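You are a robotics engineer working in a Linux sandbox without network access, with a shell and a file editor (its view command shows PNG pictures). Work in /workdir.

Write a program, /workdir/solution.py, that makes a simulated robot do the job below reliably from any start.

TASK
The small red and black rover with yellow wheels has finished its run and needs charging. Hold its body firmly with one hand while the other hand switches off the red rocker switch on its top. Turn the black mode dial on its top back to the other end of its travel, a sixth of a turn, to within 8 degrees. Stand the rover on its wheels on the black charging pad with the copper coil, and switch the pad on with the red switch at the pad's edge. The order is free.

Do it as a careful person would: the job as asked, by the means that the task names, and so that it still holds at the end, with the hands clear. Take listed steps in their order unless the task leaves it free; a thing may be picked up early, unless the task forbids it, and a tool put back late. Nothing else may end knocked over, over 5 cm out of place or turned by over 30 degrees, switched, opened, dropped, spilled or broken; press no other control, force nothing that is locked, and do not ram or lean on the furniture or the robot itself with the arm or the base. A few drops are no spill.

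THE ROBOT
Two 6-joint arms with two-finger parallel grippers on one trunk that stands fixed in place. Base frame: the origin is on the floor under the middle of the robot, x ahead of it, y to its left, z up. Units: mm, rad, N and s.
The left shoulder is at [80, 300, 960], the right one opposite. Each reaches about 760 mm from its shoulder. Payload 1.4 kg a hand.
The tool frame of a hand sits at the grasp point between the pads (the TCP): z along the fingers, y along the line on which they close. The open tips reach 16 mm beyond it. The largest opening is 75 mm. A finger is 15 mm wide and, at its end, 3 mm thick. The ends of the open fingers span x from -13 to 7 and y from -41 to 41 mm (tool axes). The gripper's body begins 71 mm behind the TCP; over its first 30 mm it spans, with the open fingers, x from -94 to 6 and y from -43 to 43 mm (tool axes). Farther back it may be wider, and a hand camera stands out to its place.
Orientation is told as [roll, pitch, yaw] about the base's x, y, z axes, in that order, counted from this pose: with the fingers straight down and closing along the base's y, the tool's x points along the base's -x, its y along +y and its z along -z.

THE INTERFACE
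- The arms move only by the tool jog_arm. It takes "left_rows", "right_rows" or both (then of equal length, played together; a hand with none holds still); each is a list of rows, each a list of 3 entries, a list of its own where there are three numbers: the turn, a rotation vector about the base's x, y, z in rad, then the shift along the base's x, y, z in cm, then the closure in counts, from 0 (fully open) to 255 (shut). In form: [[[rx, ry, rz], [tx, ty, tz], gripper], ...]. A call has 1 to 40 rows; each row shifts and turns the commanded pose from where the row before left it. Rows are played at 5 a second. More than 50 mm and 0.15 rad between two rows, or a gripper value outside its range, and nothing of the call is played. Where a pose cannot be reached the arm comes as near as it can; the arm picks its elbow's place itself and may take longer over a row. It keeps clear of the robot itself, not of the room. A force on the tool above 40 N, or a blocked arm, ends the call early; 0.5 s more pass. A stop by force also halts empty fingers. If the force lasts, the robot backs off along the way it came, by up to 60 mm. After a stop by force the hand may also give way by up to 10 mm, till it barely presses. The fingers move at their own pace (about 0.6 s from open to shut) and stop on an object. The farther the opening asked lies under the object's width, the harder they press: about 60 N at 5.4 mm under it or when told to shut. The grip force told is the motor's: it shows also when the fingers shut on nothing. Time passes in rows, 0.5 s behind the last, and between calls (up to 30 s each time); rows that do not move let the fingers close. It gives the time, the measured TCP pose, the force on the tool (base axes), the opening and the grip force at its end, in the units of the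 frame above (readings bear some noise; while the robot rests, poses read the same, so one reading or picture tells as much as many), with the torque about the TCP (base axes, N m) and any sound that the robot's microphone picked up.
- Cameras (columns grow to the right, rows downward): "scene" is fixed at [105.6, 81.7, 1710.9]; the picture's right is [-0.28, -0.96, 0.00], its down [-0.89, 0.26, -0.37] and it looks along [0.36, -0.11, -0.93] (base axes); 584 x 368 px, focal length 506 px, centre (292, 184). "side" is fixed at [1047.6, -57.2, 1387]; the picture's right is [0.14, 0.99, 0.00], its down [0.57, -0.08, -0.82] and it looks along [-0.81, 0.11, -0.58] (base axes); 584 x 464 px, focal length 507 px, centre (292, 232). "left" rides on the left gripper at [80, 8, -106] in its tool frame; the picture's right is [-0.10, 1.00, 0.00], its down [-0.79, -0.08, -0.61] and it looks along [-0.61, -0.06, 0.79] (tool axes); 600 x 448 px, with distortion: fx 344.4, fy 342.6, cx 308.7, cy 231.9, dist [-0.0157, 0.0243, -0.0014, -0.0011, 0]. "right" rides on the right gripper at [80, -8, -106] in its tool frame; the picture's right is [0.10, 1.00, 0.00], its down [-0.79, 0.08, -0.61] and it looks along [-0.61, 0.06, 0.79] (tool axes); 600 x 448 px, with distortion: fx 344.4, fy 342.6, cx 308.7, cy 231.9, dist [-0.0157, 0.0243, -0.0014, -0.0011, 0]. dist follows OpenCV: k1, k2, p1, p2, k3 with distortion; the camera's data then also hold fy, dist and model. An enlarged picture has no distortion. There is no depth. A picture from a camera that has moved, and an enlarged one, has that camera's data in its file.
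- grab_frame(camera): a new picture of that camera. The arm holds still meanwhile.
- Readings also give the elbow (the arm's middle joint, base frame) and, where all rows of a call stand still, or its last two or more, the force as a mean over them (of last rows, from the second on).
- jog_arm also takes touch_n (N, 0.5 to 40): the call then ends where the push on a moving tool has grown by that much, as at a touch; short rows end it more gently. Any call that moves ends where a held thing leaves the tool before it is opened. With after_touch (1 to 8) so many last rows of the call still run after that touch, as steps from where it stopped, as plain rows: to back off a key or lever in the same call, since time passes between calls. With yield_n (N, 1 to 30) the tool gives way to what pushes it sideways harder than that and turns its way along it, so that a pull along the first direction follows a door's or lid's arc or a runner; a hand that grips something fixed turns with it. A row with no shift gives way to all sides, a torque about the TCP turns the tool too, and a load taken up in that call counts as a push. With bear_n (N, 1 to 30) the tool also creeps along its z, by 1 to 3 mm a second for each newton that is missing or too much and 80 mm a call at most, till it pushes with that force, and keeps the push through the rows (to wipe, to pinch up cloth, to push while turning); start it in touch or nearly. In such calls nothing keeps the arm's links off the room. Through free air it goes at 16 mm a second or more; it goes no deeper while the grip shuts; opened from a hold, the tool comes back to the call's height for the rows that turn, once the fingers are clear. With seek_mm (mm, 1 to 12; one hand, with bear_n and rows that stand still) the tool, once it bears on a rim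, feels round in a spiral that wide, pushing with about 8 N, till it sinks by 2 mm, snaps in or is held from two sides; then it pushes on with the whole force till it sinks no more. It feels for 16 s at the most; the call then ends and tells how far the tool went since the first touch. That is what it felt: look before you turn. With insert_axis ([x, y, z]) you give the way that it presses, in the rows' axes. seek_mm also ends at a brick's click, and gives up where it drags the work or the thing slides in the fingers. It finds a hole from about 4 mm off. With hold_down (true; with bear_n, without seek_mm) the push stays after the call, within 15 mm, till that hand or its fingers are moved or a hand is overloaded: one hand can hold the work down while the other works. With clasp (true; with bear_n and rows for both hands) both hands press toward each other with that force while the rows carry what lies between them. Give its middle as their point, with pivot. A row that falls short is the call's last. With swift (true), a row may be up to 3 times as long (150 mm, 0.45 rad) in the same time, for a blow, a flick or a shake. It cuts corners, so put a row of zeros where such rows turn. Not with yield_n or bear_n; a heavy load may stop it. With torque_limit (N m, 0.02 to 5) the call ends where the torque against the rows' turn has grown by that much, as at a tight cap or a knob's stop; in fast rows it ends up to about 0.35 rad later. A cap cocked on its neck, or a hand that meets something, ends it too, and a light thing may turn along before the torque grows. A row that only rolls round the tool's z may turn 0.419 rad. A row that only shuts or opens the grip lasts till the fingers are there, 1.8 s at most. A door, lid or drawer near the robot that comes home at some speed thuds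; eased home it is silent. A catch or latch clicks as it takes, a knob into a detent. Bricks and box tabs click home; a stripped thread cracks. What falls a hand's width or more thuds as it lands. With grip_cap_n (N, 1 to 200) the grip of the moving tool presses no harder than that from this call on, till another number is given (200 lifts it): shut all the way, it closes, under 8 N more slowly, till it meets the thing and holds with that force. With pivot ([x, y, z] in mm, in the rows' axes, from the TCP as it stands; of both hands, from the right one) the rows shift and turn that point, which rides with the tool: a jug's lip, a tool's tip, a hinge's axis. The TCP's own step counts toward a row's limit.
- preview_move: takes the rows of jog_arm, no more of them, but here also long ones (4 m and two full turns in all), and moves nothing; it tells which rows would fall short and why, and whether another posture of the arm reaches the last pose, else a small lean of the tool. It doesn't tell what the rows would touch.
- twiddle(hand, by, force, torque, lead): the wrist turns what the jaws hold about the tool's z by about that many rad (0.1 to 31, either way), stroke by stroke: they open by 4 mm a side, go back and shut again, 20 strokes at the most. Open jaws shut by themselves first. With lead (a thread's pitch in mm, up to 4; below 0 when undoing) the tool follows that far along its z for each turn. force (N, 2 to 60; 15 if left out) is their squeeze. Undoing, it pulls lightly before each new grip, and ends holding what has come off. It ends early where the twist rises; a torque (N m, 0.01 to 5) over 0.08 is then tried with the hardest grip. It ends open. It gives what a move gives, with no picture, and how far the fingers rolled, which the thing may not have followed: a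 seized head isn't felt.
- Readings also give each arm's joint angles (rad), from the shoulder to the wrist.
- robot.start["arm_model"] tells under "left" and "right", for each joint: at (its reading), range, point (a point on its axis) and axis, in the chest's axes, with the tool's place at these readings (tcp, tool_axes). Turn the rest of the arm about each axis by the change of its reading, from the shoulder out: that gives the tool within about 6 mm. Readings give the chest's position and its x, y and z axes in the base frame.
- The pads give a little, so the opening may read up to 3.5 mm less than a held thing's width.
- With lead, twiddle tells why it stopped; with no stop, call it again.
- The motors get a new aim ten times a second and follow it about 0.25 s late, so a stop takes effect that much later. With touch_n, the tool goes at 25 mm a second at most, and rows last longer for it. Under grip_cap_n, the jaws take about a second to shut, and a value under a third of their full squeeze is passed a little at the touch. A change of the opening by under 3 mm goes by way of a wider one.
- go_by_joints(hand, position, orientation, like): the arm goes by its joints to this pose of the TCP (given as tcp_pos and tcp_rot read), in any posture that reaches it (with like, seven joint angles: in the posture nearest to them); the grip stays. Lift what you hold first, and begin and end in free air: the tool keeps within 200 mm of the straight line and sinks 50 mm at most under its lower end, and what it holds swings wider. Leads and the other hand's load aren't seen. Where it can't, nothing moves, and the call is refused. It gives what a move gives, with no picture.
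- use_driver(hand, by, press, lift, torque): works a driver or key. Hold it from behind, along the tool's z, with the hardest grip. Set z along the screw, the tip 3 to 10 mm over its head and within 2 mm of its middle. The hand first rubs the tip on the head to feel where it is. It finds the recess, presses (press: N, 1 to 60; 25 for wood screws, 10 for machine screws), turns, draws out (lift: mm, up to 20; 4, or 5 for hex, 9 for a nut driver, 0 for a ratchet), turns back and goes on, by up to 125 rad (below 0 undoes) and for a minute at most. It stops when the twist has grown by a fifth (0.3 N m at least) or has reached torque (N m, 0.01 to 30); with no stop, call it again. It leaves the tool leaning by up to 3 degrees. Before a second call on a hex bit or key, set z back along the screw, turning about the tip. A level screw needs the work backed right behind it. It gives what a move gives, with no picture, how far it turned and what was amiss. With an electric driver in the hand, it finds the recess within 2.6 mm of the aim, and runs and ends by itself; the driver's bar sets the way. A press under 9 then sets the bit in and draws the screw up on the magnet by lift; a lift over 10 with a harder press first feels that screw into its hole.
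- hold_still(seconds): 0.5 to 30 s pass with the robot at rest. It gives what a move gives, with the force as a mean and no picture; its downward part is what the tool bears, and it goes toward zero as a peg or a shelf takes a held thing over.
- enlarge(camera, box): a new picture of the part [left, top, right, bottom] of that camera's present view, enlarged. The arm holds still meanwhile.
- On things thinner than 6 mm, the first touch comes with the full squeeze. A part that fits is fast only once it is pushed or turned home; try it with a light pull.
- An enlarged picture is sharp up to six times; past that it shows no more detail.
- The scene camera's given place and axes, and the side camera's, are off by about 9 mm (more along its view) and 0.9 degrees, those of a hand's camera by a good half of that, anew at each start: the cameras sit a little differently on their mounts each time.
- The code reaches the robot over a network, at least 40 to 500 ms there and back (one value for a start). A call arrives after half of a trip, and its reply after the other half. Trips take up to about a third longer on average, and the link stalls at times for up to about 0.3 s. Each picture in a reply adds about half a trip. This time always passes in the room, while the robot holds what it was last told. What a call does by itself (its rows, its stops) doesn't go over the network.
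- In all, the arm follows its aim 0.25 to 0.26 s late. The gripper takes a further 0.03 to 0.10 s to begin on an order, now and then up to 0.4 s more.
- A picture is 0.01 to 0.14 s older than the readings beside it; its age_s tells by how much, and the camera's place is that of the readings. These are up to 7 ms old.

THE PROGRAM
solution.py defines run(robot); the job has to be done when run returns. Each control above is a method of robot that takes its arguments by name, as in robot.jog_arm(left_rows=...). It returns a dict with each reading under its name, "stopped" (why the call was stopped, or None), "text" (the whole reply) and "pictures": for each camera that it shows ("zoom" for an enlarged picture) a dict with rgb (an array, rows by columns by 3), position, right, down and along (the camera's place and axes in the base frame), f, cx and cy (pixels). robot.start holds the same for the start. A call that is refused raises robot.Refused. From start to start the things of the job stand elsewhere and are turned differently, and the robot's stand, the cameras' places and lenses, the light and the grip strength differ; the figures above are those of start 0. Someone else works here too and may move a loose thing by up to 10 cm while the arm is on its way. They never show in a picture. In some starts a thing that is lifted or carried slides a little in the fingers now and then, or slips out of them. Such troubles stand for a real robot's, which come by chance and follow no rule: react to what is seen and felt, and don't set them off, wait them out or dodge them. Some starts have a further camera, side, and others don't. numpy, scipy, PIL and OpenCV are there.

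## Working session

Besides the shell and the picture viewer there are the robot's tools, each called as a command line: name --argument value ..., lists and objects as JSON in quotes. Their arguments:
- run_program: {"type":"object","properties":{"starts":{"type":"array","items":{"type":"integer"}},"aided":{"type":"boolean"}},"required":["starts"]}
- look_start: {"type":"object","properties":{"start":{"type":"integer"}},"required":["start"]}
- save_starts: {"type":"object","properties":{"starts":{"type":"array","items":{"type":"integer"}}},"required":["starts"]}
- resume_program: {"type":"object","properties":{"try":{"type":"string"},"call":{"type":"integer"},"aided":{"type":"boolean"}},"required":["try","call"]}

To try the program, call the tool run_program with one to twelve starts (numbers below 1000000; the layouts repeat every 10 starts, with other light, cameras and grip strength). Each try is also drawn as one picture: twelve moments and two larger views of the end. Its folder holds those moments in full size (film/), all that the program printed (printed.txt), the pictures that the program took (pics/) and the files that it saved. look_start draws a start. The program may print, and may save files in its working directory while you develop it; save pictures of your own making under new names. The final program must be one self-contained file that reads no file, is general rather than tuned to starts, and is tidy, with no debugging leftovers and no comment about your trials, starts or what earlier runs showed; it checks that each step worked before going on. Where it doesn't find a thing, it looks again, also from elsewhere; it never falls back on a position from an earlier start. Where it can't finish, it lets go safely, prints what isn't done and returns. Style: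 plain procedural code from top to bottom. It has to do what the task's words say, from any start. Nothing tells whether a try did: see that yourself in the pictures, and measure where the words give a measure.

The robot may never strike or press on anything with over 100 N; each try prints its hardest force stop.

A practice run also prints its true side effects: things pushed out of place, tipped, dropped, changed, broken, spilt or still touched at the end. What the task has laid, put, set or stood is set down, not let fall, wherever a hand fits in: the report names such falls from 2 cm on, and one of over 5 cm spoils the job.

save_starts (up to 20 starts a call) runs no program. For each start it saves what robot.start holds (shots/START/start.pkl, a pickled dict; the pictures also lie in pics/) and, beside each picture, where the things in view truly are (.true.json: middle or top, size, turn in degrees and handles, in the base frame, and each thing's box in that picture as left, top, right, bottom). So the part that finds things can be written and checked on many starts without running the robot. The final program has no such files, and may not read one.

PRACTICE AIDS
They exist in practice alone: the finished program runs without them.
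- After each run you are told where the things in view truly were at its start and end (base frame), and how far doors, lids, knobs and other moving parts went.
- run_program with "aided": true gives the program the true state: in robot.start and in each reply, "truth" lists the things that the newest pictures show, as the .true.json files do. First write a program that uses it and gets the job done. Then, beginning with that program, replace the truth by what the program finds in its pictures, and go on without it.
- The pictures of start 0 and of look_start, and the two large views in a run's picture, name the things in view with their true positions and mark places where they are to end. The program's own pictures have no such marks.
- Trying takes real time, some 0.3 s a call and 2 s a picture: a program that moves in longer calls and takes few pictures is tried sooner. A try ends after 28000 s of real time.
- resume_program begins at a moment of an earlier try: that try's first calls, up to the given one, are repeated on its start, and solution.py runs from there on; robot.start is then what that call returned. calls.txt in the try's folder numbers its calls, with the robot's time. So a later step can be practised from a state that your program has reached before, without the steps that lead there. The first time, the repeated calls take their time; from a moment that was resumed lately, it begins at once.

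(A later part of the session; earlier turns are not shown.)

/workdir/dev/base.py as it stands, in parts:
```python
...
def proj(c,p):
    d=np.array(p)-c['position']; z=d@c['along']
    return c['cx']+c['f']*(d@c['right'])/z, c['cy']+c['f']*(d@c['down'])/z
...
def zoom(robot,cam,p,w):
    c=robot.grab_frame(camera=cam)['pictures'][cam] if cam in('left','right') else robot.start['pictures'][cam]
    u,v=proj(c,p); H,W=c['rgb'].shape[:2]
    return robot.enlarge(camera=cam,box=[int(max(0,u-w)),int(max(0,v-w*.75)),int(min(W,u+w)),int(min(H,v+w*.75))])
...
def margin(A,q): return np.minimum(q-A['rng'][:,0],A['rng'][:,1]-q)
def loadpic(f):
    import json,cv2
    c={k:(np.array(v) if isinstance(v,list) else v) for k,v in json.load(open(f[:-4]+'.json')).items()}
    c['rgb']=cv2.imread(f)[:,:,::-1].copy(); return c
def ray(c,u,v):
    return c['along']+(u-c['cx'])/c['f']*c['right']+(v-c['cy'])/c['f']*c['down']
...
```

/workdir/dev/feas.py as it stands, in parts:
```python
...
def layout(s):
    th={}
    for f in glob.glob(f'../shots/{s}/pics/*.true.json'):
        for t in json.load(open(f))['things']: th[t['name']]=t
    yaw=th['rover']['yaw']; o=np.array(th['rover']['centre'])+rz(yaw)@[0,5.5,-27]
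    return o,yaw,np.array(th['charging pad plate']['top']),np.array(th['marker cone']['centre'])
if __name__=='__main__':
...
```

View /workdir/dev/m.png

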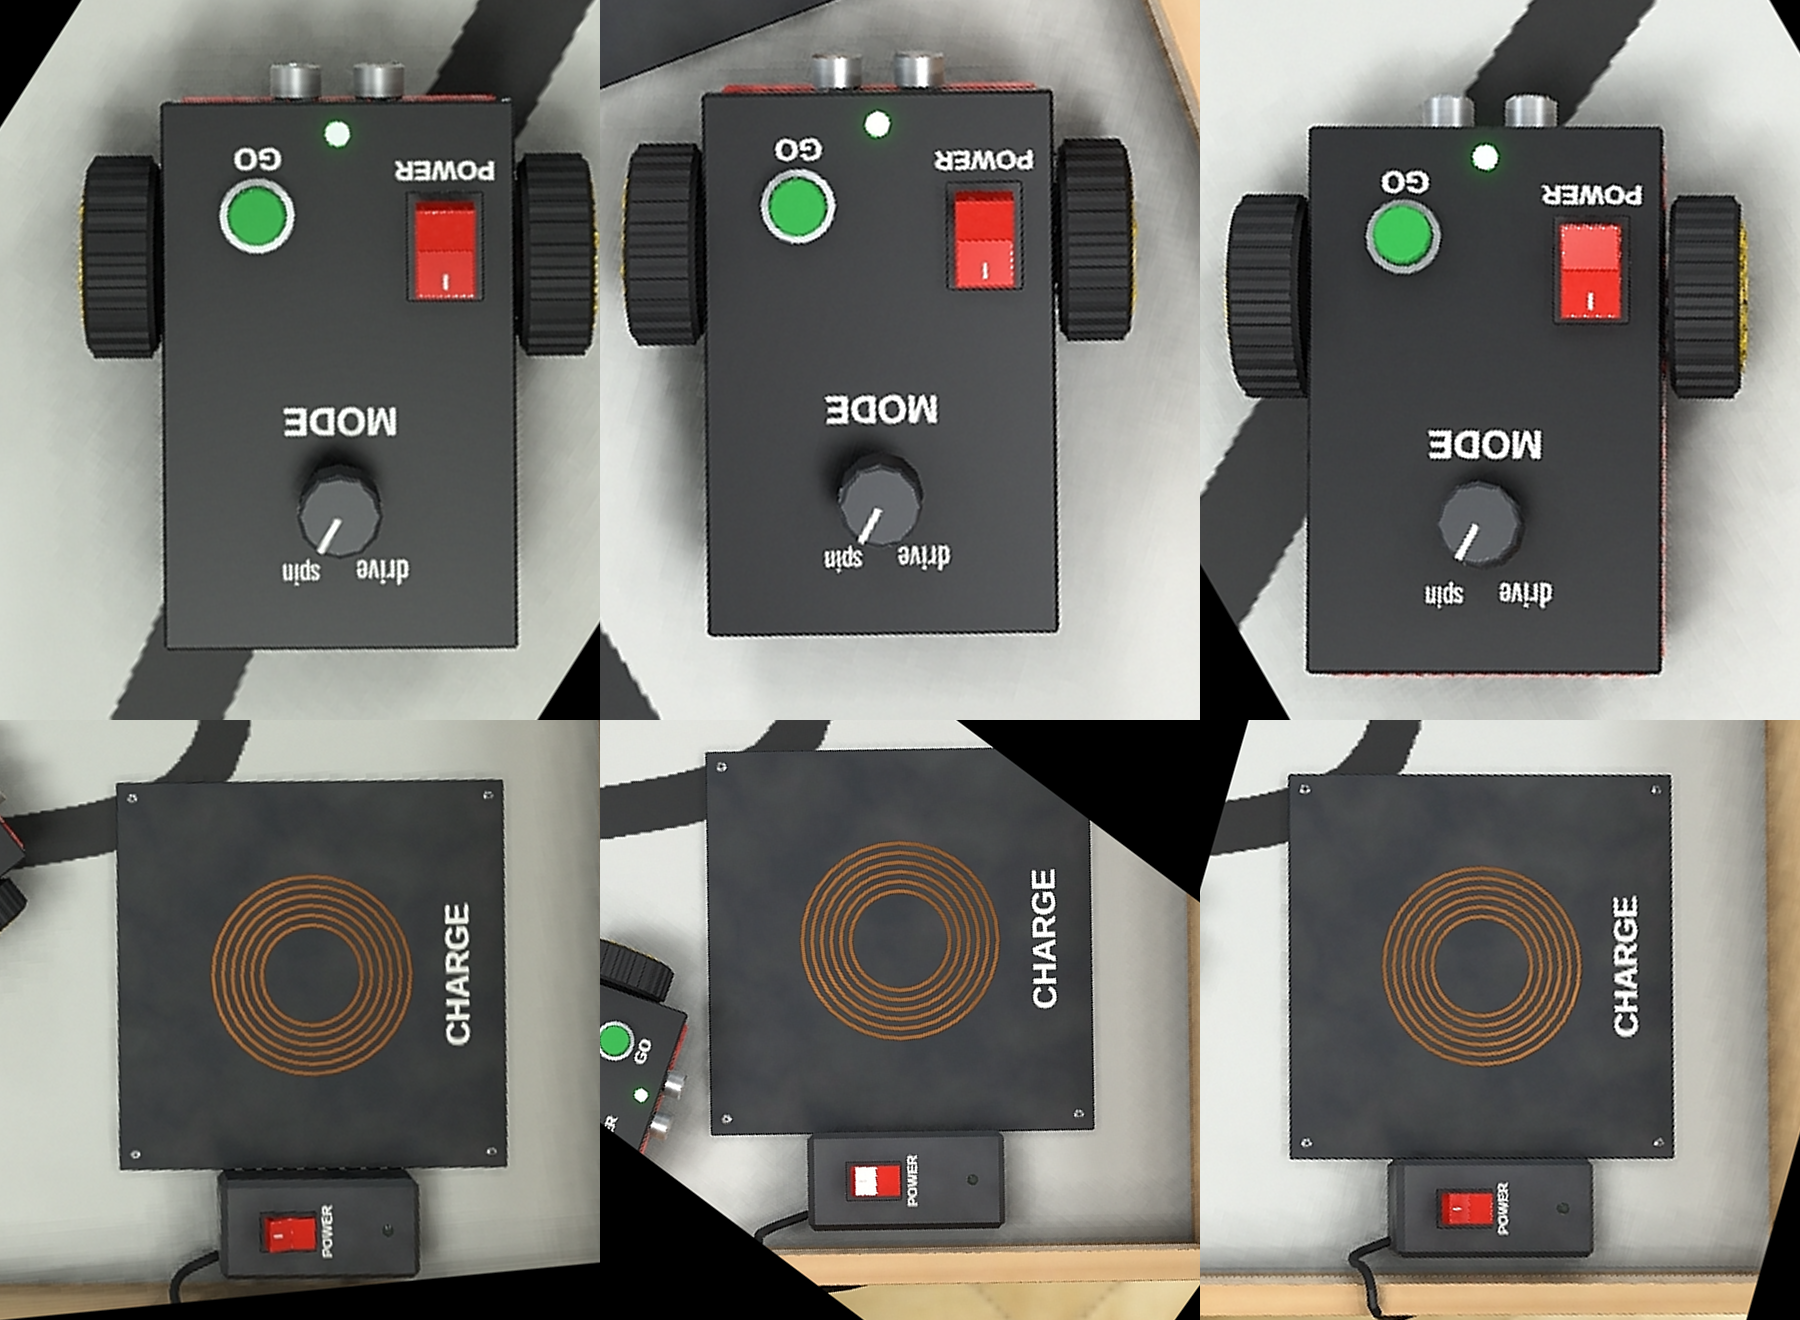

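```bash
cd /workdir/dev; cat > p1_geom.py <<'E'
import itertools

import cv2
import numpy as np
from scipy.spatial import ConvexHull
from scipy.spatial.transform import Rotation

# ---------------------------------------------------------------- frames (mm, 4 x 4 matrices)


def frame(position=(0, 0, 0), axes=None):
    result = np.eye(4)
    result[:3, 3] = position
    if axes is not None:
        result[:3, :3] = axes
    return result


def turn(axis, degrees):
    return frame(axes=Rotation.from_euler(axis, degrees, degrees=True).as_matrix())


def inv(pose):
    return frame(-pose[:3, :3].T @ pose[:3, 3], pose[:3, :3].T)


def place(pose, points):
    return np.asarray(points, float) @ pose[:3, :3].T + pose[:3, 3]


def unit(vector):
    return vector / np.linalg.norm(vector, axis=-1, keepdims=True)


def gap(start, end):
    """The shift and the rotation vector that lead from one pose to another."""
    return end[:3, 3] - start[:3, 3], Rotation.from_matrix(end[:3, :3] @ start[:3, :3].T).as_rotvec()


def nudged(pose, shift, rotation=(0, 0, 0)):
    return frame(pose[:3, 3] + shift, Rotation.from_rotvec(rotation).as_matrix() @ pose[:3, :3])


def yaw_of(pose):
    return np.degrees(np.arctan2(pose[1, 0], pose[0, 0]))


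def tilt_of(pose):
    return np.degrees(np.arccos(np.clip(pose[2, 2], -1, 1)))


def standing(x, y, z, yaw):
    return frame((x, y, z)) @ turn("z", yaw)


def wrapped(degrees):
    return (degrees + 180) % 360 - 180


E
cat > p2_models.py <<'E'
# ---------------------------------------------------------------- what the things look like

BLACK, GREY, WHITE, MAT = (45, 45, 47), (150, 150, 150), (225, 225, 225), (185, 187, 185)
RED, GREEN, YELLOW, COPPER = (185, 35, 35), (50, 165, 75), (205, 165, 30), (150, 95, 55)
SLATE, ORANGE = (62, 63, 67), (230, 100, 30)


def solid(points, colour):
    points = np.array(points, float)
    planes = np.unique(ConvexHull(points).equations.round(5), axis=0)
    return {"points": points, "planes": planes, "colour": colour}


def block(x, y, z, colour, bevel=0):
    points = []
    for signs in itertools.product((0, 1), repeat=3):
        corner = np.array([x[signs[0]], y[signs[1]], z[signs[2]]], float)
        inward = bevel * (1 - 2 * np.array(signs))
        points += [corner + inward * (1 - np.eye(3)[k]) for k in range(3 if bevel else 1)]
    return solid(points, colour)


def drum(axis, centre, radius, span, colour, sides=20):
    angles = np.arange(sides) * 2 * np.pi / sides
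    ring = np.c_[np.cos(angles), np.sin(angles)] * radius + centre
    return solid(np.vstack([np.insert(ring, axis, end, axis=1) for end in span]), colour)


def label(x, y, z, width, height):
    return block((x - width / 2, x + width / 2), (y - height / 2, y + height / 2), (z - 1, z + 0.1), WHITE)


def rocker(pivot, raised):
    """A rocker along y whose end on the side `raised` (+1 or -1) stands up."""
    profile = [(-14.3, 2), (14.3, 2), (-14.6, 6), (12.0, 11.8)]
    return solid([np.add(pivot, (x, raised * y, z)) for x in (-9, 9) for y, z in profile], RED)


# The rover's frame lies on the ground under the middle of its deck: x to its left, y to its rear.
DECK_TOP, BELLY, HALF_WIDTH, HALF_LENGTH, AXLE_Y = 54.0, 20.0, 55.0, 85.0, -35.0
ROVER_SWITCH, ROVER_LAMP = np.array([-33.0, -40, 54]), np.array([0.0, -75.5, 55])
DIAL, DIAL_RADIUS, DIAL_TOP = np.array([0.0, 40, 54]), 13.0, 72.0
ROVER_PARTS = [
    block((-55, 55), (-85, 85), (46, 54), BLACK, 1),
    block((-55, 55), (-85, 85), (20, 46), RED, 5),
    drum(2, DIAL[:2], DIAL_RADIUS, (54, DIAL_TOP), BLACK),
    drum(2, (25, -50), 11.5, (54, 56), GREY),
    drum(2, (25, -50), 8.7, (56, 61.5), GREEN),
    drum(2, (0, 65), 13, (8, 20), GREY),
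    label(25.2, -67.8, 54, 14.6, 7), label(-33, -63.9, 54, 31, 6.6), label(0.3, 14.1, 54, 35, 9),
    label(13.1, 61.4, 54, 12, 6), label(-12.3, 61.4, 54, 16.5, 6),
]
for side in (-1, 1):
    ROVER_PARTS += [
        drum(0, (AXLE_Y, 32), 31.5, (side * 56, side * 78), BLACK, 28),
        drum(0, (AXLE_Y, 32), 23, (side * 78, side * 80), YELLOW),
        drum(1, (side * 13, 34), 8, (-96, -85), GREY, 12),
    ]
ROVER_ON = ROVER_PARTS + [rocker(ROVER_SWITCH, -1)]
ROVER_OFF = ROVER_PARTS + [rocker(ROVER_SWITCH, 1)]

# The pad's frame lies on the table under the coil, with the switch box on its -x side.
PAD_TOP, PAD_HALF = 3.0, 120.0
PAD_SWITCH, PAD_LAMP = np.array([-150.0, 20, 30]), np.array([-150.0, -42, 31])
PAD_PARTS = [
    block((-120, 120), (-120, 120), (0, 3), SLATE),
    block((-180, -120), (-60, 60), (0, 30), SLATE, 4),
    drum(2, (0, 0), 62.5, (2, 3.1), COPPER, 40),
    drum(2, (0, 0), 29.5, (2, 3.2), SLATE, 24),
    label(0, -90.3, 3, 88, 15), label(-150, -4, 30, 32, 6.6),
]
PAD_OFF = PAD_PARTS + [rocker(PAD_SWITCH, 1)]
PAD_ON = PAD_PARTS + [rocker(PAD_SWITCH, -1)]

TIP = 16.0


def fingers(opening, grow=0.0):
    """Both fingers in the tool frame, grown by a margin."""
    parts = []
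    for side in (-1, 1):
        for sections in (((0, -6, 0, 2.5), (26, -32, 0.5, 8)), ((26, -32, 0.5, 8), (68, -74, 2.5, 27))):
            points = [(x, side * (opening / 2 + y), TIP - back + grow * (back == 0))
                      for back, edge, inner, outer in sections
                      for x in (6 + grow, edge - grow) for y in (inner - grow, outer + grow)]
            parts.append(solid(points, BLACK))
    return parts


def gripper(opening, grow):
    reach = opening / 2 + 27 + grow
    return fingers(opening, grow) + [block((-100 - grow, 6 + grow), (-reach, reach), (-90, -50 + grow), BLACK)]


E
cat > p3_vision.py <<'E'
# ---------------------------------------------------------------- fitting a model to a picture


def as_view(picture):
    """A picture without lens distortion, with its camera's pose."""
    image, f, cx, cy = picture["rgb"], picture["f"], picture["cx"], picture["cy"]
    if picture.get("dist") is not None:
        lens = np.array([[f, 0, cx], [0, picture.get("fy", f), cy], [0, 0, 1]])
        pinhole = np.array([[f, 0, cx], [0, f, cy], [0, 0, 1]])
        maps = cv2.initUndistortRectifyMap(lens, np.array(picture["dist"], float), None, pinhole,
                                           image.shape[1::-1], cv2.CV_32FC1)
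        image = cv2.remap(image, *maps, cv2.INTER_LINEAR, borderMode=cv2.BORDER_REPLICATE)
    axes = Rotation.from_matrix(np.c_[picture["right"], picture["down"], picture["along"]]).as_matrix()
    return {"image": image.astype(np.float32), "f": f, "centre": np.array([cx, cy]) - 0.5,
            "pose": frame(picture["position"], axes), "screens": []}


def to_pixels(view, points):
    local = place(inv(view["pose"]), points)
    return view["f"] * local[..., :2] / np.maximum(local[..., 2:], 1) + view["centre"]


def to_rays(view, pixels):
    flat = (np.asarray(pixels, float) - view["centre"]) / view["f"]
    return np.concatenate([flat, np.ones_like(flat[..., :1])], -1) @ view["pose"][:3, :3].T


def colours_at(image, pixels):
    grid = np.asarray(pixels, np.float32)
    return cv2.remap(image, grid[..., 0], grid[..., 1], cv2.INTER_LINEAR, borderMode=cv2.BORDER_REPLICATE)


def cast(parts, pose, origin, rays):
    """Which part each ray meets first (-1: none), and how far along the ray."""
    origin, rays = place(inv(pose), origin), rays @ pose[:3, :3]
    first, depth = np.full(len(rays), -1), np.full(len(rays), np.inf)
    for index, part in enumerate(parts):
        slope = rays @ part["planes"][:, :3].T + 1e-12
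        along = -(origin @ part["planes"][:, :3].T + part["planes"][:, 3]) / slope
        enter = np.where(slope < 0, along, 0).max(1)
        hit = (enter < np.where(slope > 0, along, np.inf).min(1)) & (enter < depth)
        first[hit], depth[hit] = index, enter[hit]
    return first, depth


def in_sight(view, points):
    """Which points lie in the picture and are not hidden by one of the view's screens."""
    pixels, eye = to_pixels(view, points), view["pose"][:3, 3]
    seen = ((pixels > 3) & (pixels < np.array(view["image"].shape[1::-1]) - 4)).all(1)
    seen &= (points - eye) @ view["pose"][:3, 2] > 10
    for parts, pose in view["screens"]:
        seen[seen] = cast(parts, pose, eye, points[seen] - eye)[1] > 1
    return seen


def outline(view, parts, pose, ground):
    """Visible points on the parts' outlines: their places, image normals and steps in colour."""
    points, normals, owners = [], [], []
    for index, part in enumerate(parts):
        corners = place(pose, part["points"])
        if place(inv(view["pose"]), corners)[:, 2].min() < 5:
            continue
        pixels = to_pixels(view, corners)
        ring = cv2.convexHull(pixels.astype(np.float32), returnPoints=False)[:, 0]
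        a, b = ring, np.roll(ring, -1)
        sides = pixels[b] - pixels[a]
        lengths = np.linalg.norm(sides, axis=1)
        ends = np.cumsum(lengths)
        marks = np.arange(1, ends[-1], max(3, ends[-1] / 260))
        k = np.searchsorted(ends, marks)
        share = (1 - (ends[k] - marks) / lengths[k])[:, None]
        points.append(corners[a[k]] * (1 - share) + corners[b[k]] * share)
        normals.append(unit(sides[k])[:, ::-1] * (1, -1))
        owners.append(np.full(len(k), index))
    if not points:
        return np.zeros((0, 3)), np.zeros((0, 2)), np.zeros((0, 3))
    points, normals, owners = np.vstack(points), np.vstack(normals), np.concatenate(owners)
    seen = in_sight(view, points)
    points, normals, owners = points[seen], normals[seen], owners[seen]
    pixels, eye = to_pixels(view, points), view["pose"][:3, 3]
    inner = cast(parts, pose, eye, to_rays(view, pixels - 1.5 * normals))[0]
    outer, depth = cast(parts, pose, eye, to_rays(view, pixels + 1.5 * normals))
    palette = np.array([part["colour"] for part in parts] + [ground], float)
    steps = palette[inner] - palette[outer]
    own_depth = (points - eye) @ view["pose"][:3, 2]
    keep = (inner == owners) & (np.linalg.norm(steps, axis=1) > 50) & (depth > own_depth * (1 - 12 / view["f"]))
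    return points[keep], normals[keep], steps[keep]


HUES = np.array([[0.4, 0.4, 0.4], [1, -1, 0], [0.4, 0.4, -0.8]]).T


def edge_candidates(image, pixels, normals, steps, reach, stride):
    """Along each normal: where the picture's colour steps the way the model's does, and how clearly."""
    offsets = np.arange(-int(reach / stride) - 2, int(reach / stride) + 3) * stride
    line = colours_at(image, pixels[:, None] + offsets[:, None] * normals[:, None])
    found = (line[:, :-2] - line[:, 2:]) @ HUES
    along = np.einsum("ijk,ik->ij", found, unit(steps @ HUES))
    strength = np.maximum(along, 0) * (along / (np.linalg.norm(found, axis=2) + 1)) ** 4
    before, here, after = strength[:, :-2], strength[:, 1:-1], strength[:, 2:]
    peak = (here >= before) & (here > after)
    where = offsets[2:-2] + stride * np.clip(0.5 * (after - before) / (2 * here - before - after + 1e-6), -0.5, 0.5)
    return where, peak * here ** 2 / (here ** 2 + 25.0 ** 2)


def fit(view, parts, guess, slack, blur_mm=7.0, ground=MAT):
    """Refines a pose on the picture's edges. slack: how far (mm, degrees) the guess may be off.

    Gives the pose and the share of the outline that the picture confirms."""
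    pose, share = guess, 0.0
    middle = np.mean(parts[0]["points"], axis=0)
    stiffness = np.repeat([1 / slack[0] ** 2, 1 / np.radians(slack[1]) ** 2], 3)
    spread = max(2.0, blur_mm * view["f"] / np.linalg.norm(place(guess, middle) - view["pose"][:3, 3]))
    spreads = np.r_[np.geomspace(spread, 1.5, 2 + int(2 * np.log2(spread / 1.5))), 1.2]
    for spread in spreads:
        points, normals, steps = outline(view, parts, pose, ground)
        if len(points) < 40:
            return guess, 0.0
        stride = max(1.0, spread / 4)
        image = cv2.GaussianBlur(view["image"], (0, 0), 0.7 * stride)
        pixels, own = to_pixels(view, points), place(inv(pose), points)
        where, clarity = edge_candidates(image, pixels, normals, steps, 3 * spread + 1, stride)
        for _ in range(6):
            points, pivot = place(pose, own), place(pose, middle)
            local = place(inv(view["pose"]), points)
            miss = where - np.sum((to_pixels(view, points) - pixels) * normals, 1)[:, None]
            belief = clarity * np.exp(-0.5 * (miss / spread) ** 2)
            total = belief.sum(1)
            weight = total / (total + 0.15) * 50 / len(points) / spread ** 2
            pull = (belief * miss).sum(1) / (total + 1e-9)
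            slope = np.c_[normals, -np.sum(normals * local[:, :2], 1) / local[:, 2]] * view["f"] / local[:, 2:]
            slope = slope @ view["pose"][:3, :3].T
            slope = np.c_[slope, np.cross(points - pivot, slope)]
            back = np.r_[place(guess, middle) - pivot, gap(pose, guess)[1]]
            step = np.linalg.solve(slope.T @ (slope * weight[:, None]) + np.diag(stiffness),
                                   slope.T @ (weight * pull) + stiffness * back)
            pose = nudged(frame(pivot), step[:3], step[3:]) @ frame(-pivot) @ pose
        share = np.mean((clarity * (np.abs(miss) < 2)).max(1) > 0.3)
    return pose, share


def traits(colours):
    """How red, green, orange and dark each colour is, from 0 to 1."""
    red, green, blue = np.moveaxis(np.asarray(colours, np.float32) + 12, -1, 0)
    rise = lambda value, low, high: np.clip((value - low) / (high - low), 0, 1)
    warm, yellow = np.log(red / green), np.log(green / blue)
    return np.stack([rise(warm, 0.3, 0.8) * rise(warm - 2 * yellow, 0, 0.4),
                     rise(-warm, 0.2, 0.6),
                     rise(warm, 0.12, 0.3) * rise(yellow, 0.1, 0.25),
                     rise(-np.maximum(red, green), -170, -110)], -1).astype(np.float32)


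def search(view, parts, guess, level, radius, yaws, cell=3.0):
    """Looks for a standing thing round a guess, by matching its top view at the height `level`.

    Gives the best few poses, each with its score (1: a perfect match)."""
    half = int(max(np.abs(part["points"][:, :2]).max() for part in parts) * 1.15 / cell) + 2
    spots = lambda n: np.stack(np.meshgrid(*[np.arange(-n, n + 1) * cell] * 2), -1)
    plan = spots(half).reshape(-1, 2)
    first, depth = cast(parts, np.eye(4), np.array([0, 0, 1e5]), np.c_[plan, np.full(len(plan), level - 1e5)] / 1e5)
    looks = traits([part["colour"] for part in parts] + [MAT])[first].reshape(2 * half + 1, -1, 4)
    mask = (first >= 0).reshape(2 * half + 1, -1, 1).astype(np.float32)
    mask[..., 0] *= cv2.dilate(looks[..., 3], np.ones((9, 9), np.uint8)) > 0
    wanted = cv2.GaussianBlur(looks * mask, (0, 0), 1.2)
    sums = wanted.sum((0, 1))
    kernel = wanted * (sums > 5) / (sums + 1e-6)
    around = np.dstack([mask[..., 0]] * 3 + [cv2.dilate(mask, np.ones((9, 9), np.uint8)) - mask[..., 0]])
    kernel -= around / around.sum((0, 1)) * (1, 1, 1, 0.5)
    perfect = (kernel * wanted).sum()

    reach = half + int(radius / cell)
    ground = place(guess, np.dstack([spots(reach), np.full((2 * reach + 1,) * 2, level)]))
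    image = cv2.GaussianBlur(view["image"], (0, 0), max(0.3, 0.4 * cell * view["f"] / np.linalg.norm(guess[:3, 3] - view["pose"][:3, 3])))
    seen = in_sight(view, ground.reshape(-1, 3)).reshape(2 * reach + 1, -1, 1)
    scene = cv2.GaussianBlur(traits(colours_at(image, to_pixels(view, ground))) * seen, (0, 0), 1.2)
    results = []
    for yaw in yaws:
        turned = cv2.warpAffine(kernel, cv2.getRotationMatrix2D((half, half), -float(yaw), 1), kernel.shape[:2])
        _, score, _, (i, j) = cv2.minMaxLoc(cv2.matchTemplate(scene, turned, cv2.TM_CCORR))
        results.append((score / perfect, guess @ standing((i + half - reach) * cell, (j + half - reach) * cell, 0, yaw)))
    best = []
    for score, pose in sorted(results, key=lambda item: -item[0]):
        if all(np.linalg.norm(gap(pose, other)[0]) > 20 or np.linalg.norm(gap(pose, other)[1]) > 0.3 for _, other in best):
            best.append((score, pose))
    return best[:3]


E
cat > viz.py <<'E'
exec(open('/workdir/dev/p1_geom.py').read()); exec(open('/workdir/dev/p2_models.py').read()); exec(open('/workdir/dev/p3_vision.py').read())
import json,glob,pickle,time
from base import loadpic
np.set_printoptions(precision=1,suppress=True,linewidth=170)
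def truth(s):
    th={}
    for f in glob.glob(f'/workdir/shots/{s%10}/pics/*.true.json'):
        for t in json.load(open(f))['things']: th[t['name']]=t
    r=th['rover']; p=th['charging pad plate']['top']
    return standing(*r['centre'][:2],780,r['yaw'])@frame((0,5.3,0)), standing(p[0],p[1],780,0), np.array(th['marker cone']['centre'])
def draw(view,items,k=1,txt=''):
    im=cv2.resize(view['image'][:,:,::-1].astype(np.uint8),None,fx=k,fy=k,interpolation=cv2.INTER_CUBIC)
    for parts,pose,col in items:
        P,N,S=outline(view,parts,pose,MAT)
        for u in to_pixels(view,P): cv2.circle(im,tuple(np.round(((u+.5)*k-.5)*16).astype(int)),10,col,-1,cv2.LINE_AA,4)
    cv2.putText(im,txt,(4,18),0,.55,(0,0,0),4); cv2.putText(im,txt,(4,18),0,.55,(0,255,255),1)
    return im
def mont(ims,cols,out='/workdir/dev/m.png'):
    H=max(i.shape[0] for i in ims); W=max(i.shape[1] for i in ims)
    M=np.zeros((H*((len(ims)+cols-1)//cols),W*cols,3),np.uint8)
    for k,i in enumerate(ims): M[k//cols*H:k//cols*H+i.shape[0],k%cols*W:k%cols*W+i.shape[1]]=i
    cv2.imwrite(out,M)
def err(a,b):
    d,r=gap(b,a); return f'{d} {np.degrees(r)}'
E
cat > t6.py <<'E'
from viz import *
ims=[]
for s in list(range(10))+[11,23]:
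    Tr,Tp,cone=truth(s)
    v=as_view(loadpic(glob.glob(f'../runs/006_start{s}/pics/005_scene.png')[0]))
    t=time.time()
    a=search(v,ROVER_ON,standing(550,50,780,0),55,400,range(0,360,8))
    b=search(v,PAD_OFF,standing(550,50,780,0),3,400,range(0,360,8),4.)
    t1=time.time()-t
    print(s,'rover',[round(x[0],2) for x in a],err(a[0][1],Tr),'pad',[round(x[0],2) for x in b],err(b[0][1],Tp),round(t1,1))
    fs=sorted(glob.glob(f'../runs/006_start{s}/pics/*zoom.png'))
    for f,m,g,T in((fs[0],ROVER_ON,a[0][1],Tr),(fs[1],PAD_OFF,b[0][1],Tp)):
        z=as_view(loadpic(f)); t=time.time()
        P,sh=fit(z,m,g,(20,2)); print('      ',round(sh,2),err(P,T),round(time.time()-t,2))
        if s in(0,1,6): ims.append(draw(z,[(m,P,(255,255,0))],1,str(s)))
mont(ims,2)
E
python3 t6.py
```

```text
Traceback (most recent call last):
  File "/workdir/dev/t6.py", line 5, in <module>
    v=as_view(loadpic(glob.glob(f'../runs/006_start{s}/pics/005_scene.png')[0]))
                      ~~~~~~~~~~~~~~~~~~~~~~~~~~~~~~~~~~~~~~~~~~~~~~~~~~~~~^^^
IndexError: list index out of range
```

View /workdir/dev/m.png

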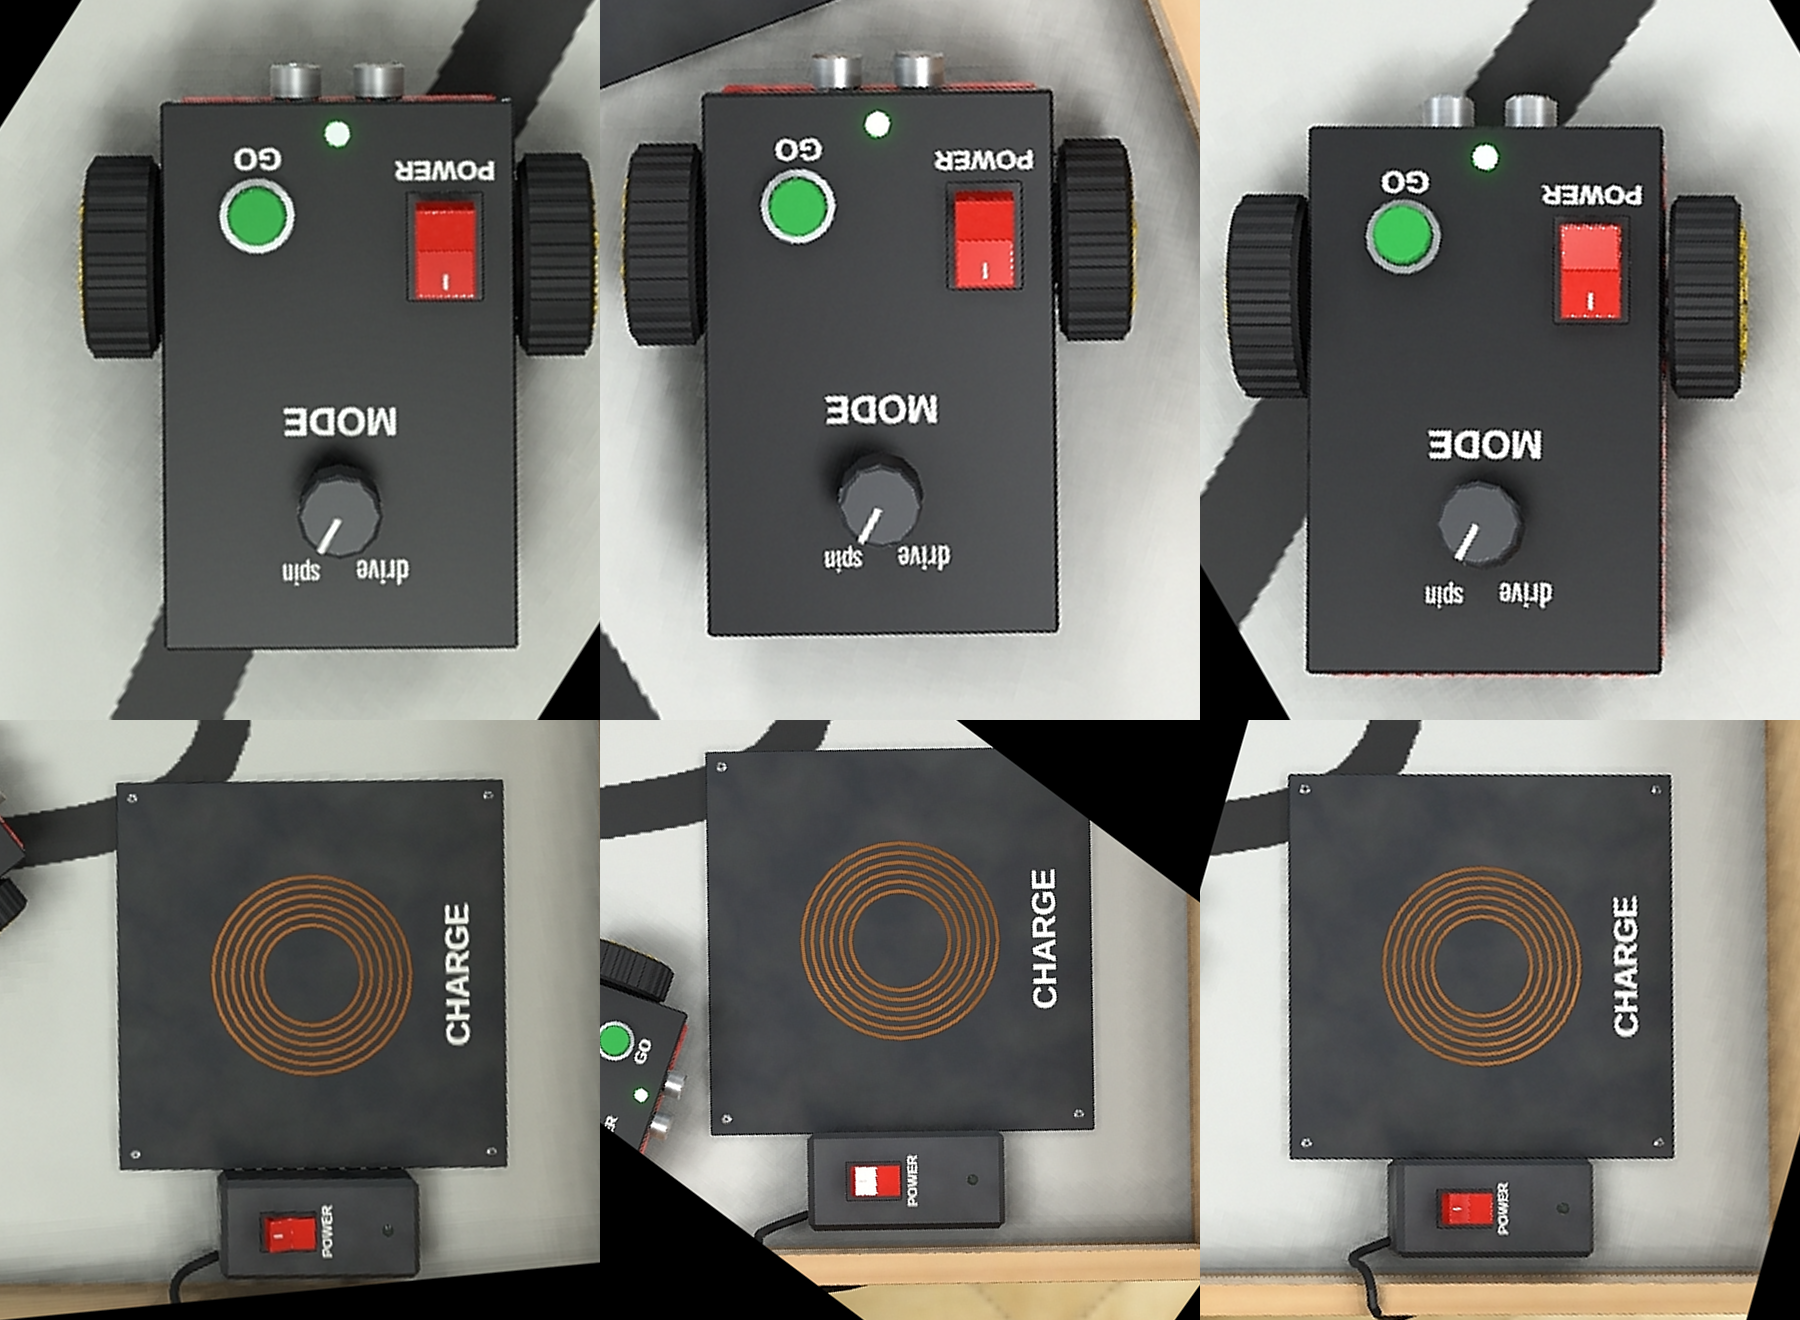

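```bash
cd /workdir/dev; sed -i "s#glob.glob(f'../runs/006_start{s}/pics/005_scene.png')\[0\]#sorted(glob.glob(f'../runs/006_start{s}/pics/*_scene.png'))[-1]#" t6.py; python3 t6.py
```

```text
0 rover [np.float32(0.89), np.float32(0.67), np.float32(0.59)] [ 1.6 -1.6  0. ] [0. 0. 2.] pad [np.float32(0.78), np.float32(0.7), np.float32(0.66)] [12. -6.  0.] [0. 0. 0.] 1.0
       0.79 [ 3.3 -2.8 -4.7] [0.3 0.4 0.2] 0.11
       0.84 [ 2.8 -3.2 -3.5] [ 0.  -0.1 -0.2] 0.05
1 rover [np.float32(0.9), np.float32(0.61), np.float32(0.59)] [-5.3  6.8  0. ] [0. 0. 0.] pad [np.float32(0.58), np.float32(0.49), np.float32(0.48)] [-8.  2.  0.] [0. 0. 0.] 1.1
       0.75 [-4.3  5.8 -5.9] [-0.1  0.5 -0.7] 0.12
       0.93 [ -5.6   5.9 -11. ] [ 0.6  0.5 -0.2] 0.06
2 rover [np.float32(0.9), np.float32(0.6), np.float32(0.58)] [-2.9 -4.2  0. ] [0. 0. 4.] pad [np.float32(0.9), np.float32(0.68), np.float32(0.62)] [14. -2.  0.] [0. 0. 0.] 1.1
       0.79 [  1.6  -0.1 -22.9] [-1.1  0.3  2.4] 0.12
       0.94 [ 11.5   1.9 -16.6] [-0.7 -0.1  2. ] 0.05
3 rover [np.float32(1.02), np.float32(0.67), np.float32(0.64)] [25.2  3.7  0. ] [ 0.  0. -2.] pad [np.float32(0.87), np.float32(0.66), np.float32(0.64)] [20. -6.  0.] [0. 0. 0.] 1.1
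       0.84 [15.7  2.9 19. ] [-0.3 -0.2 -0.6] 0.11
       0.94 [14.5  2.2 15.1] [ 0.1 -0.6 -0.5] 0.05
4 rover [np.float32(0.91), np.float32(0.66), np.float32(0.57)] [11.2 -2.   0. ] [ 0.  0. -4.] pad [np.float32(0.69), np.float32(0.53), np.float32(0.53)] [10.  4.  0.] [0. 0. 8.] 1.0
       0.84 [ 6.6 -1.5  0.9] [-0.8  0.2  0.6] 0.11
       0.92 [10.5  0.5 -0.6] [-0.  -0.1  0.9] 0.06
5 rover [np.float32(0.89), np.float32(0.61), np.float32(0.58)] [-13.7  -2.2   0. ] [0. 0. 2.] pad [np.float32(0.91), np.float32(0.69), np.float32(0.62)] [-20. -10.   0.] [0. 0. 0.] 1.1
       0.75 [-11.3  -4.7  10. ] [-0.6 -0.4  0.4] 0.12
       0.91 [-9.8 -5.   9.5] [0.1 0.2 0.5] 0.05
6 rover [np.float32(1.03), np.float32(0.67), np.float32(0.65)] [-1.6 -3.3  0. ] [ 0.  0. -2.] pad [np.float32(0.93), np.float32(0.76), np.float32(0.72)] [ -4. -12.   0.] [0. 0. 0.] 1.0
       0.81 [-9.1 -2.9  8.7] [-0.4  0.5 -1.1] 0.11
       0.94 [-12.5  -1.3  12.4] [ 0.1  0.2 -0.5] 0.05
7 rover [np.float32(0.92), np.float32(0.64), np.float32(0.6)] [-5.6 -8.   0. ] [0. 0. 2.] pad [np.float32(0.76), np.float32(0.63), np.float32(0.6)] [ 0. -8.  0.] [0. 0. 0.] 1.1
       0.78 [ -1.2  -6.2 -21.5] [-0.8  0.5  0.5] 0.12
       0.95 [  2.3  -6.4 -24.3] [-0.   0.5  0.4] 0.05
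8 rover [np.float32(0.93), np.float32(0.63), np.float32(0.59)] [-9.2 -4.3  0. ] [0. 0. 2.] pad [np.float32(0.77), np.float32(0.66), np.float32(0.65)] [-2. -8.  0.] [0. 0. 0.] 1.0
       0.79 [ -5.8  -5.7 -18. ] [-0.7  0.9  0.9] 0.11
       0.84 [ -3.4  -6.  -17.2] [-0.2  0.6  0.5] 0.05
9 rover [np.float32(0.94), np.float32(0.65), np.float32(0.61)] [-3.3 15.2  0. ] [ 0.  0. -4.] pad [np.float32(0.85), np.float32(0.7), np.float32(0.68)] [-8.  4.  0.] [0. 0. 0.] 1.0
       0.73 [-7.5 13.   9.2] [ 0.   1.2 -0.3] 0.11
       0.94 [-7.  13.4  3.6] [1.1 0.7 0.1] 0.05
11 rover [np.float32(0.97), np.float32(0.65), np.float32(0.61)] [0.7 6.8 0. ] [0. 0. 0.] pad [np.float32(0.8), np.float32(0.69), np.float32(0.64)] [0. 2. 0.] [0. 0. 0.] 1.0
       0.82 [-0.1  5.8 -2.4] [-0.3  0.5 -1. ] 0.11
       0.93 [-2.6  5.1 -5.2] [-0.1  0.  -0.5] 0.05
23 rover [np.float32(0.99), np.float32(0.62), np.float32(0.6)] [-1.8 18.7  0. ] [ 0.  0. -2.] pad [np.float32(0.8), np.float32(0.66), np.float32(0.61)] [-4. 18.  0.] [0. 0. 0.] 1.0
       0.85 [-3.5 18.3 -9.4] [-0.2  0.7 -0.2] 0.1
       0.95 [ -3.2  18.7 -15. ] [ 0.9 -0.2 -0.2] 0.05
```

View /workdir/dev/m.png

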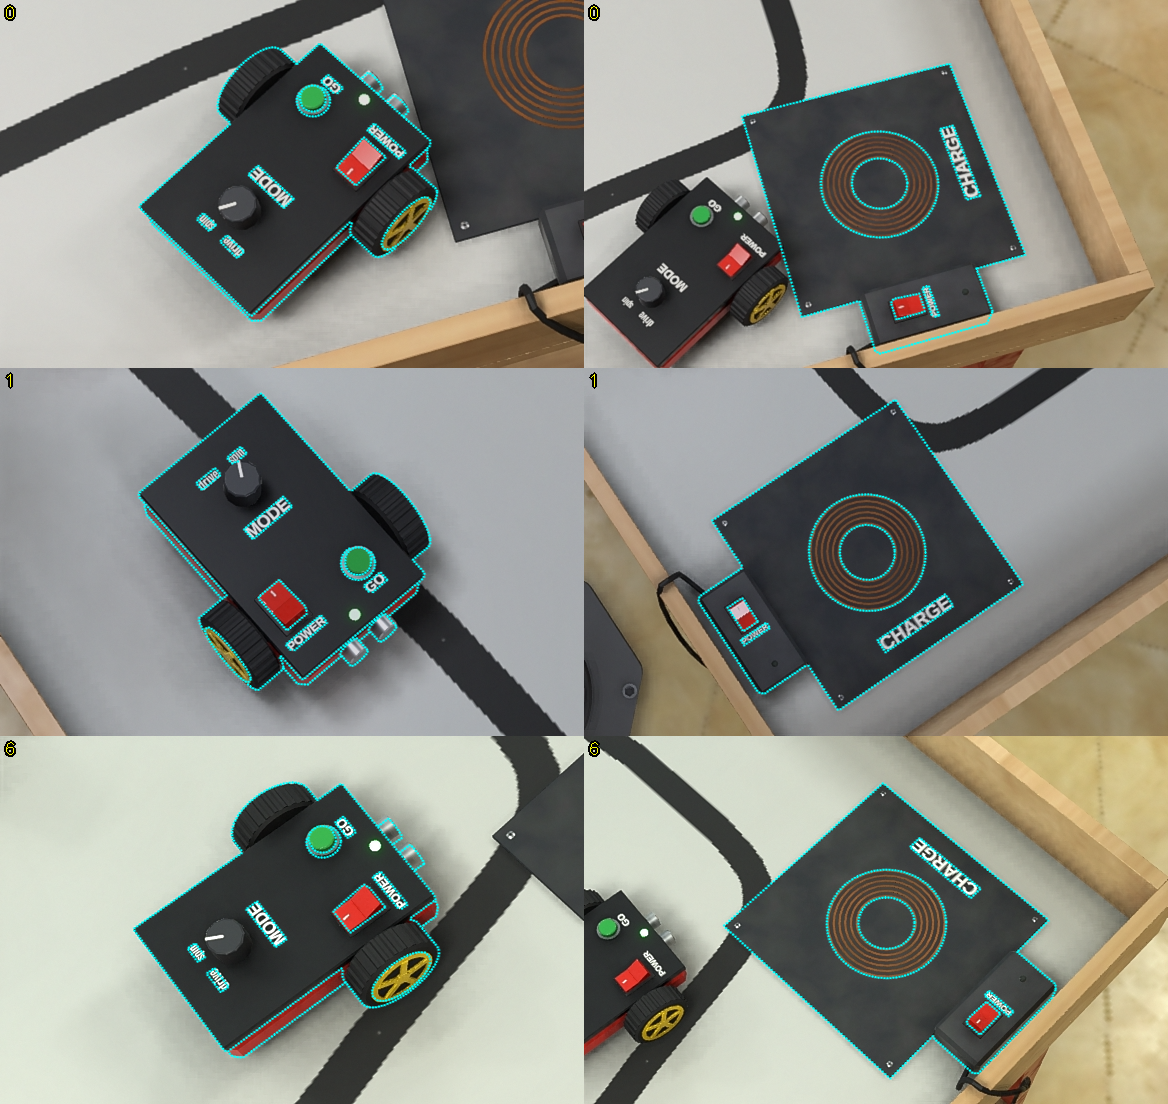

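```bash
cd /workdir/dev; cat > t7.py <<'E'
from viz import *
from base import pose as rp
ims=[]
Tr,Tp,cone=truth(6)
for f in ['008_left','019_left','028_left','038_right']:
    v=as_view(loadpic(f'../runs/004_start6/pics/{f}.png'))
    sg=1 if 'left' in f else -1
    cam=frame((80,8*sg,-106),Rotation.from_matrix(np.c_[[-.1*sg,1,0],[-.79,-.08*sg,-.61],[-.61,-.06*sg,.79]]).as_matrix())
    v['screens']=[(gripper(75,5),v['pose']@inv(cam))]
    P,sh=fit(v,ROVER_ON,Tr,(20,6),14); print(f,round(sh,2),err(P,Tr))
    ims.append(draw(v,[(ROVER_ON,P,(255,255,0))],1,f))
acc={'left':[],'right':[]}
for s in range(20):
    d=pickle.load(open(f'../shots/{s}/start.pkl','rb'))
    for h in('left','right'):
        v=as_view(d['pictures'][h]); T=frame(*rp(d,h))
        m=fingers(d[h+'_grip_width'])
        P,sh=fit(v,m,T,(6,.6),7)
        E=inv(T)@P; acc[h].append(np.r_[E[:3,3],np.degrees(Rotation.from_matrix(E[:3,:3]).as_rotvec()),sh*10])
        if s==3: ims.append(draw(v,[(m,P,(255,255,0)),(m,T,(0,0,255))],1,h))
for h in acc: print(h,np.mean(acc[h],0),np.std(acc[h],0))
mont(ims,3)
E
python3 t7.py
```

```text
008_left 0.59 [ 3.2 -9.4  4.9] [ 2.4 -1.8 -1.4]
019_left 0.57 [-2.5 -5.7  3.2] [ 0.7 -2.9 -2.1]
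028_left 0.71 [ 5.2 -6.4  3.5] [ 1.5 -1.7 -1.9]
038_right 0.48 [-1.6  9.7 23. ] [ 2.4 -4.  -1. ]
left [ 1.6  0.3 -8.  -0.3  0.3 -0.1  4.6] [3.6 3.  3.9 0.5 0.3 0.5 0.7]
right [ 0.6  0.1 -6.7 -0.1  0.3  0.3  4.8] [3.7 2.9 3.9 0.4 0.4 0.2 0.7]
```

View /workdir/dev/m.png

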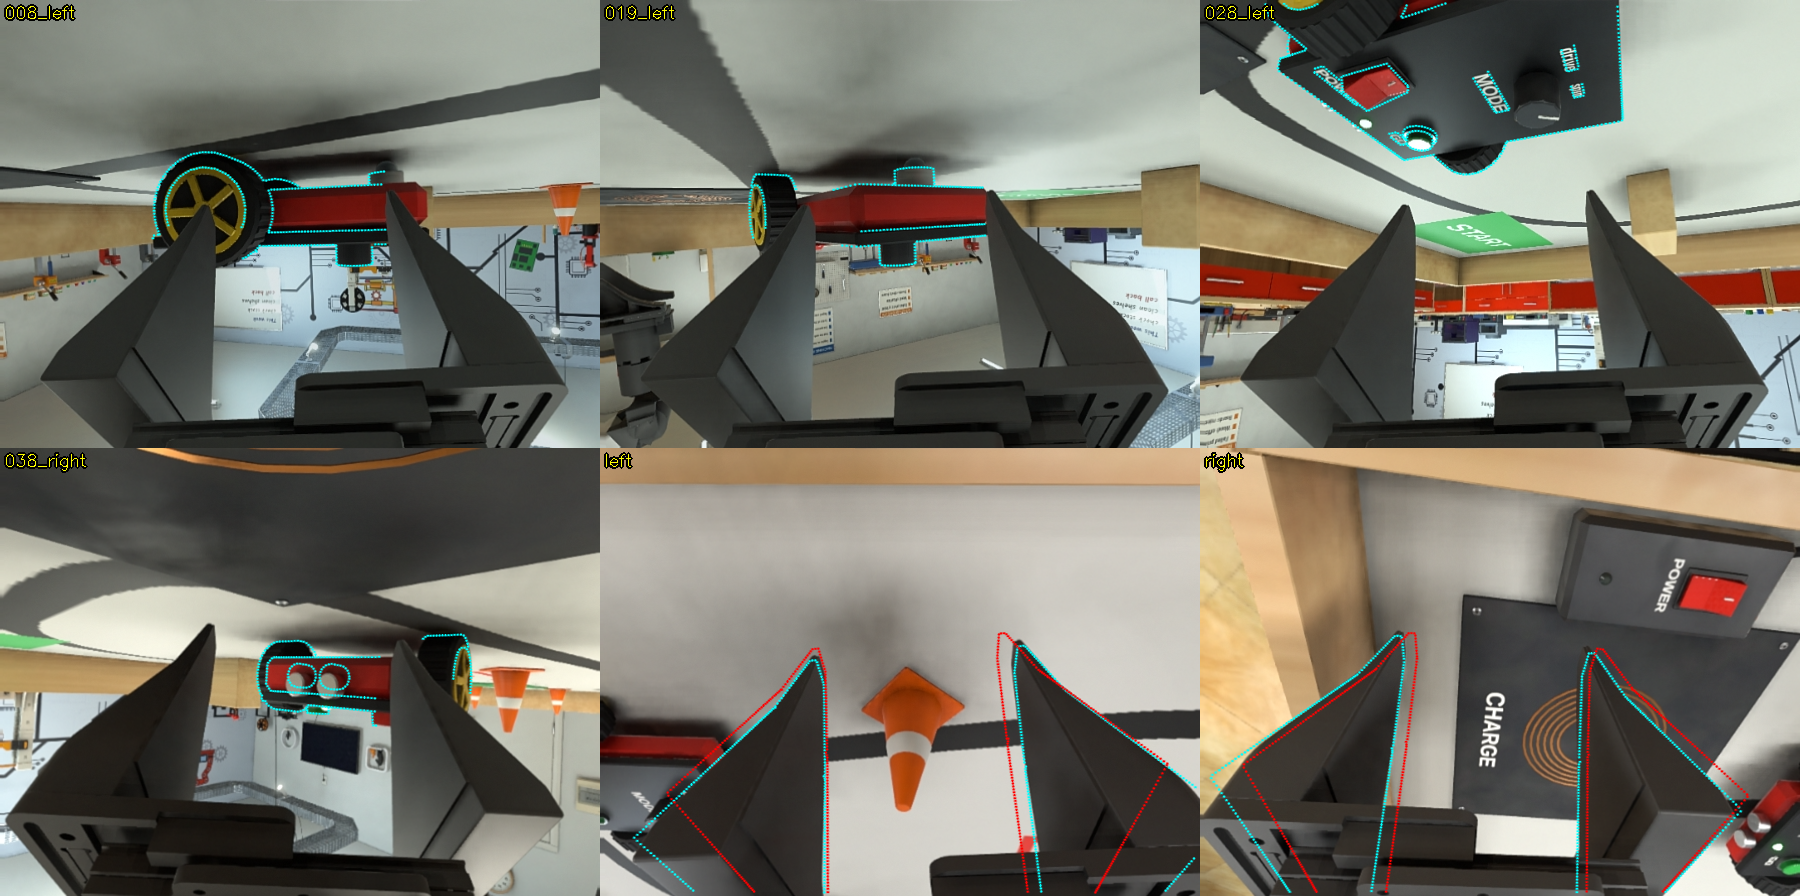

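save_starts --starts '[20,21,22,23,24,25,26,27,28,29,30,31,32,33,34,35,36,37,38,39]'

```text
shots/20: start.pkl, pics/000_scene.true.json, pics/000_right.true.json, pics/000_left.true.json, pics/000_side.true.json
shots/21: start.pkl, pics/000_scene.true.json, pics/000_right.true.json, pics/000_left.true.json, pics/000_side.true.json
shots/22: start.pkl, pics/000_scene.true.json, pics/000_right.true.json, pics/000_left.true.json, pics/000_side.true.json
shots/23: start.pkl, pics/000_scene.true.json, pics/000_right.true.json, pics/000_left.true.json, pics/000_side.true.json
shots/24: start.pkl, pics/000_scene.true.json, pics/000_right.true.json, pics/000_left.true.json, pics/000_side.true.json
shots/25: start.pkl, pics/000_scene.true.json, pics/000_right.true.json, pics/000_left.true.json, pics/000_side.true.json
shots/26: start.pkl, pics/000_scene.true.json, pics/000_right.true.json, pics/000_left.true.json, pics/000_side.true.json
shots/27: start.pkl, pics/000_scene.true.json, pics/000_right.true.json, pics/000_left.true.json, pics/000_side.true.json
shots/28: start.pkl, pics/000_scene.true.json, pics/000_right.true.json, pics/000_left.true.json, pics/000_side.true.json
shots/29: start.pkl, pics/000_scene.true.json, pics/000_right.true.json, pics/000_left.true.json, pics/000_side.true.json
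shots/30: start.pkl, pics/000_scene.true.json, pics/000_right.true.json, pics/000_left.true.json, pics/000_side.true.json
shots/31: start.pkl, pics/000_scene.true.json, pics/000_right.true.json, pics/000_left.true.json, pics/000_side.true.json
shots/32: start.pkl, pics/000_scene.true.json, pics/000_right.true.json, pics/000_left.true.json, pics/000_side.true.json
shots/33: start.pkl, pics/000_scene.true.json, pics/000_right.true.json, pics/000_left.true.json, pics/000_side.true.json
shots/34: start.pkl, pics/000_scene.true.json, pics/000_right.true.json, pics/000_left.true.json, pics/000_side.true.json
shots/35: start.pkl, pics/000_scene.true.json, pics/000_right.true.json, pics/000_left.true.json, pics/000_side.true.json
shots/36: start.pkl, pics/000_scene.true.json, pics/000_right.true.json, pics/000_left.true.json, pics/000_side.true.json
shots/37: start.pkl, pics/000_scene.true.json, pics/000_right.true.json, pics/000_left.true.json, pics/000_side.true.json
shots/38: start.pkl, pics/000_scene.true.json, pics/000_right.true.json, pics/000_left.true.json, pics/000_side.true.json
shots/39: start.pkl, pics/000_scene.true.json, pics/000_right.true.json, pics/000_left.true.json, pics/000_side.true.json
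```

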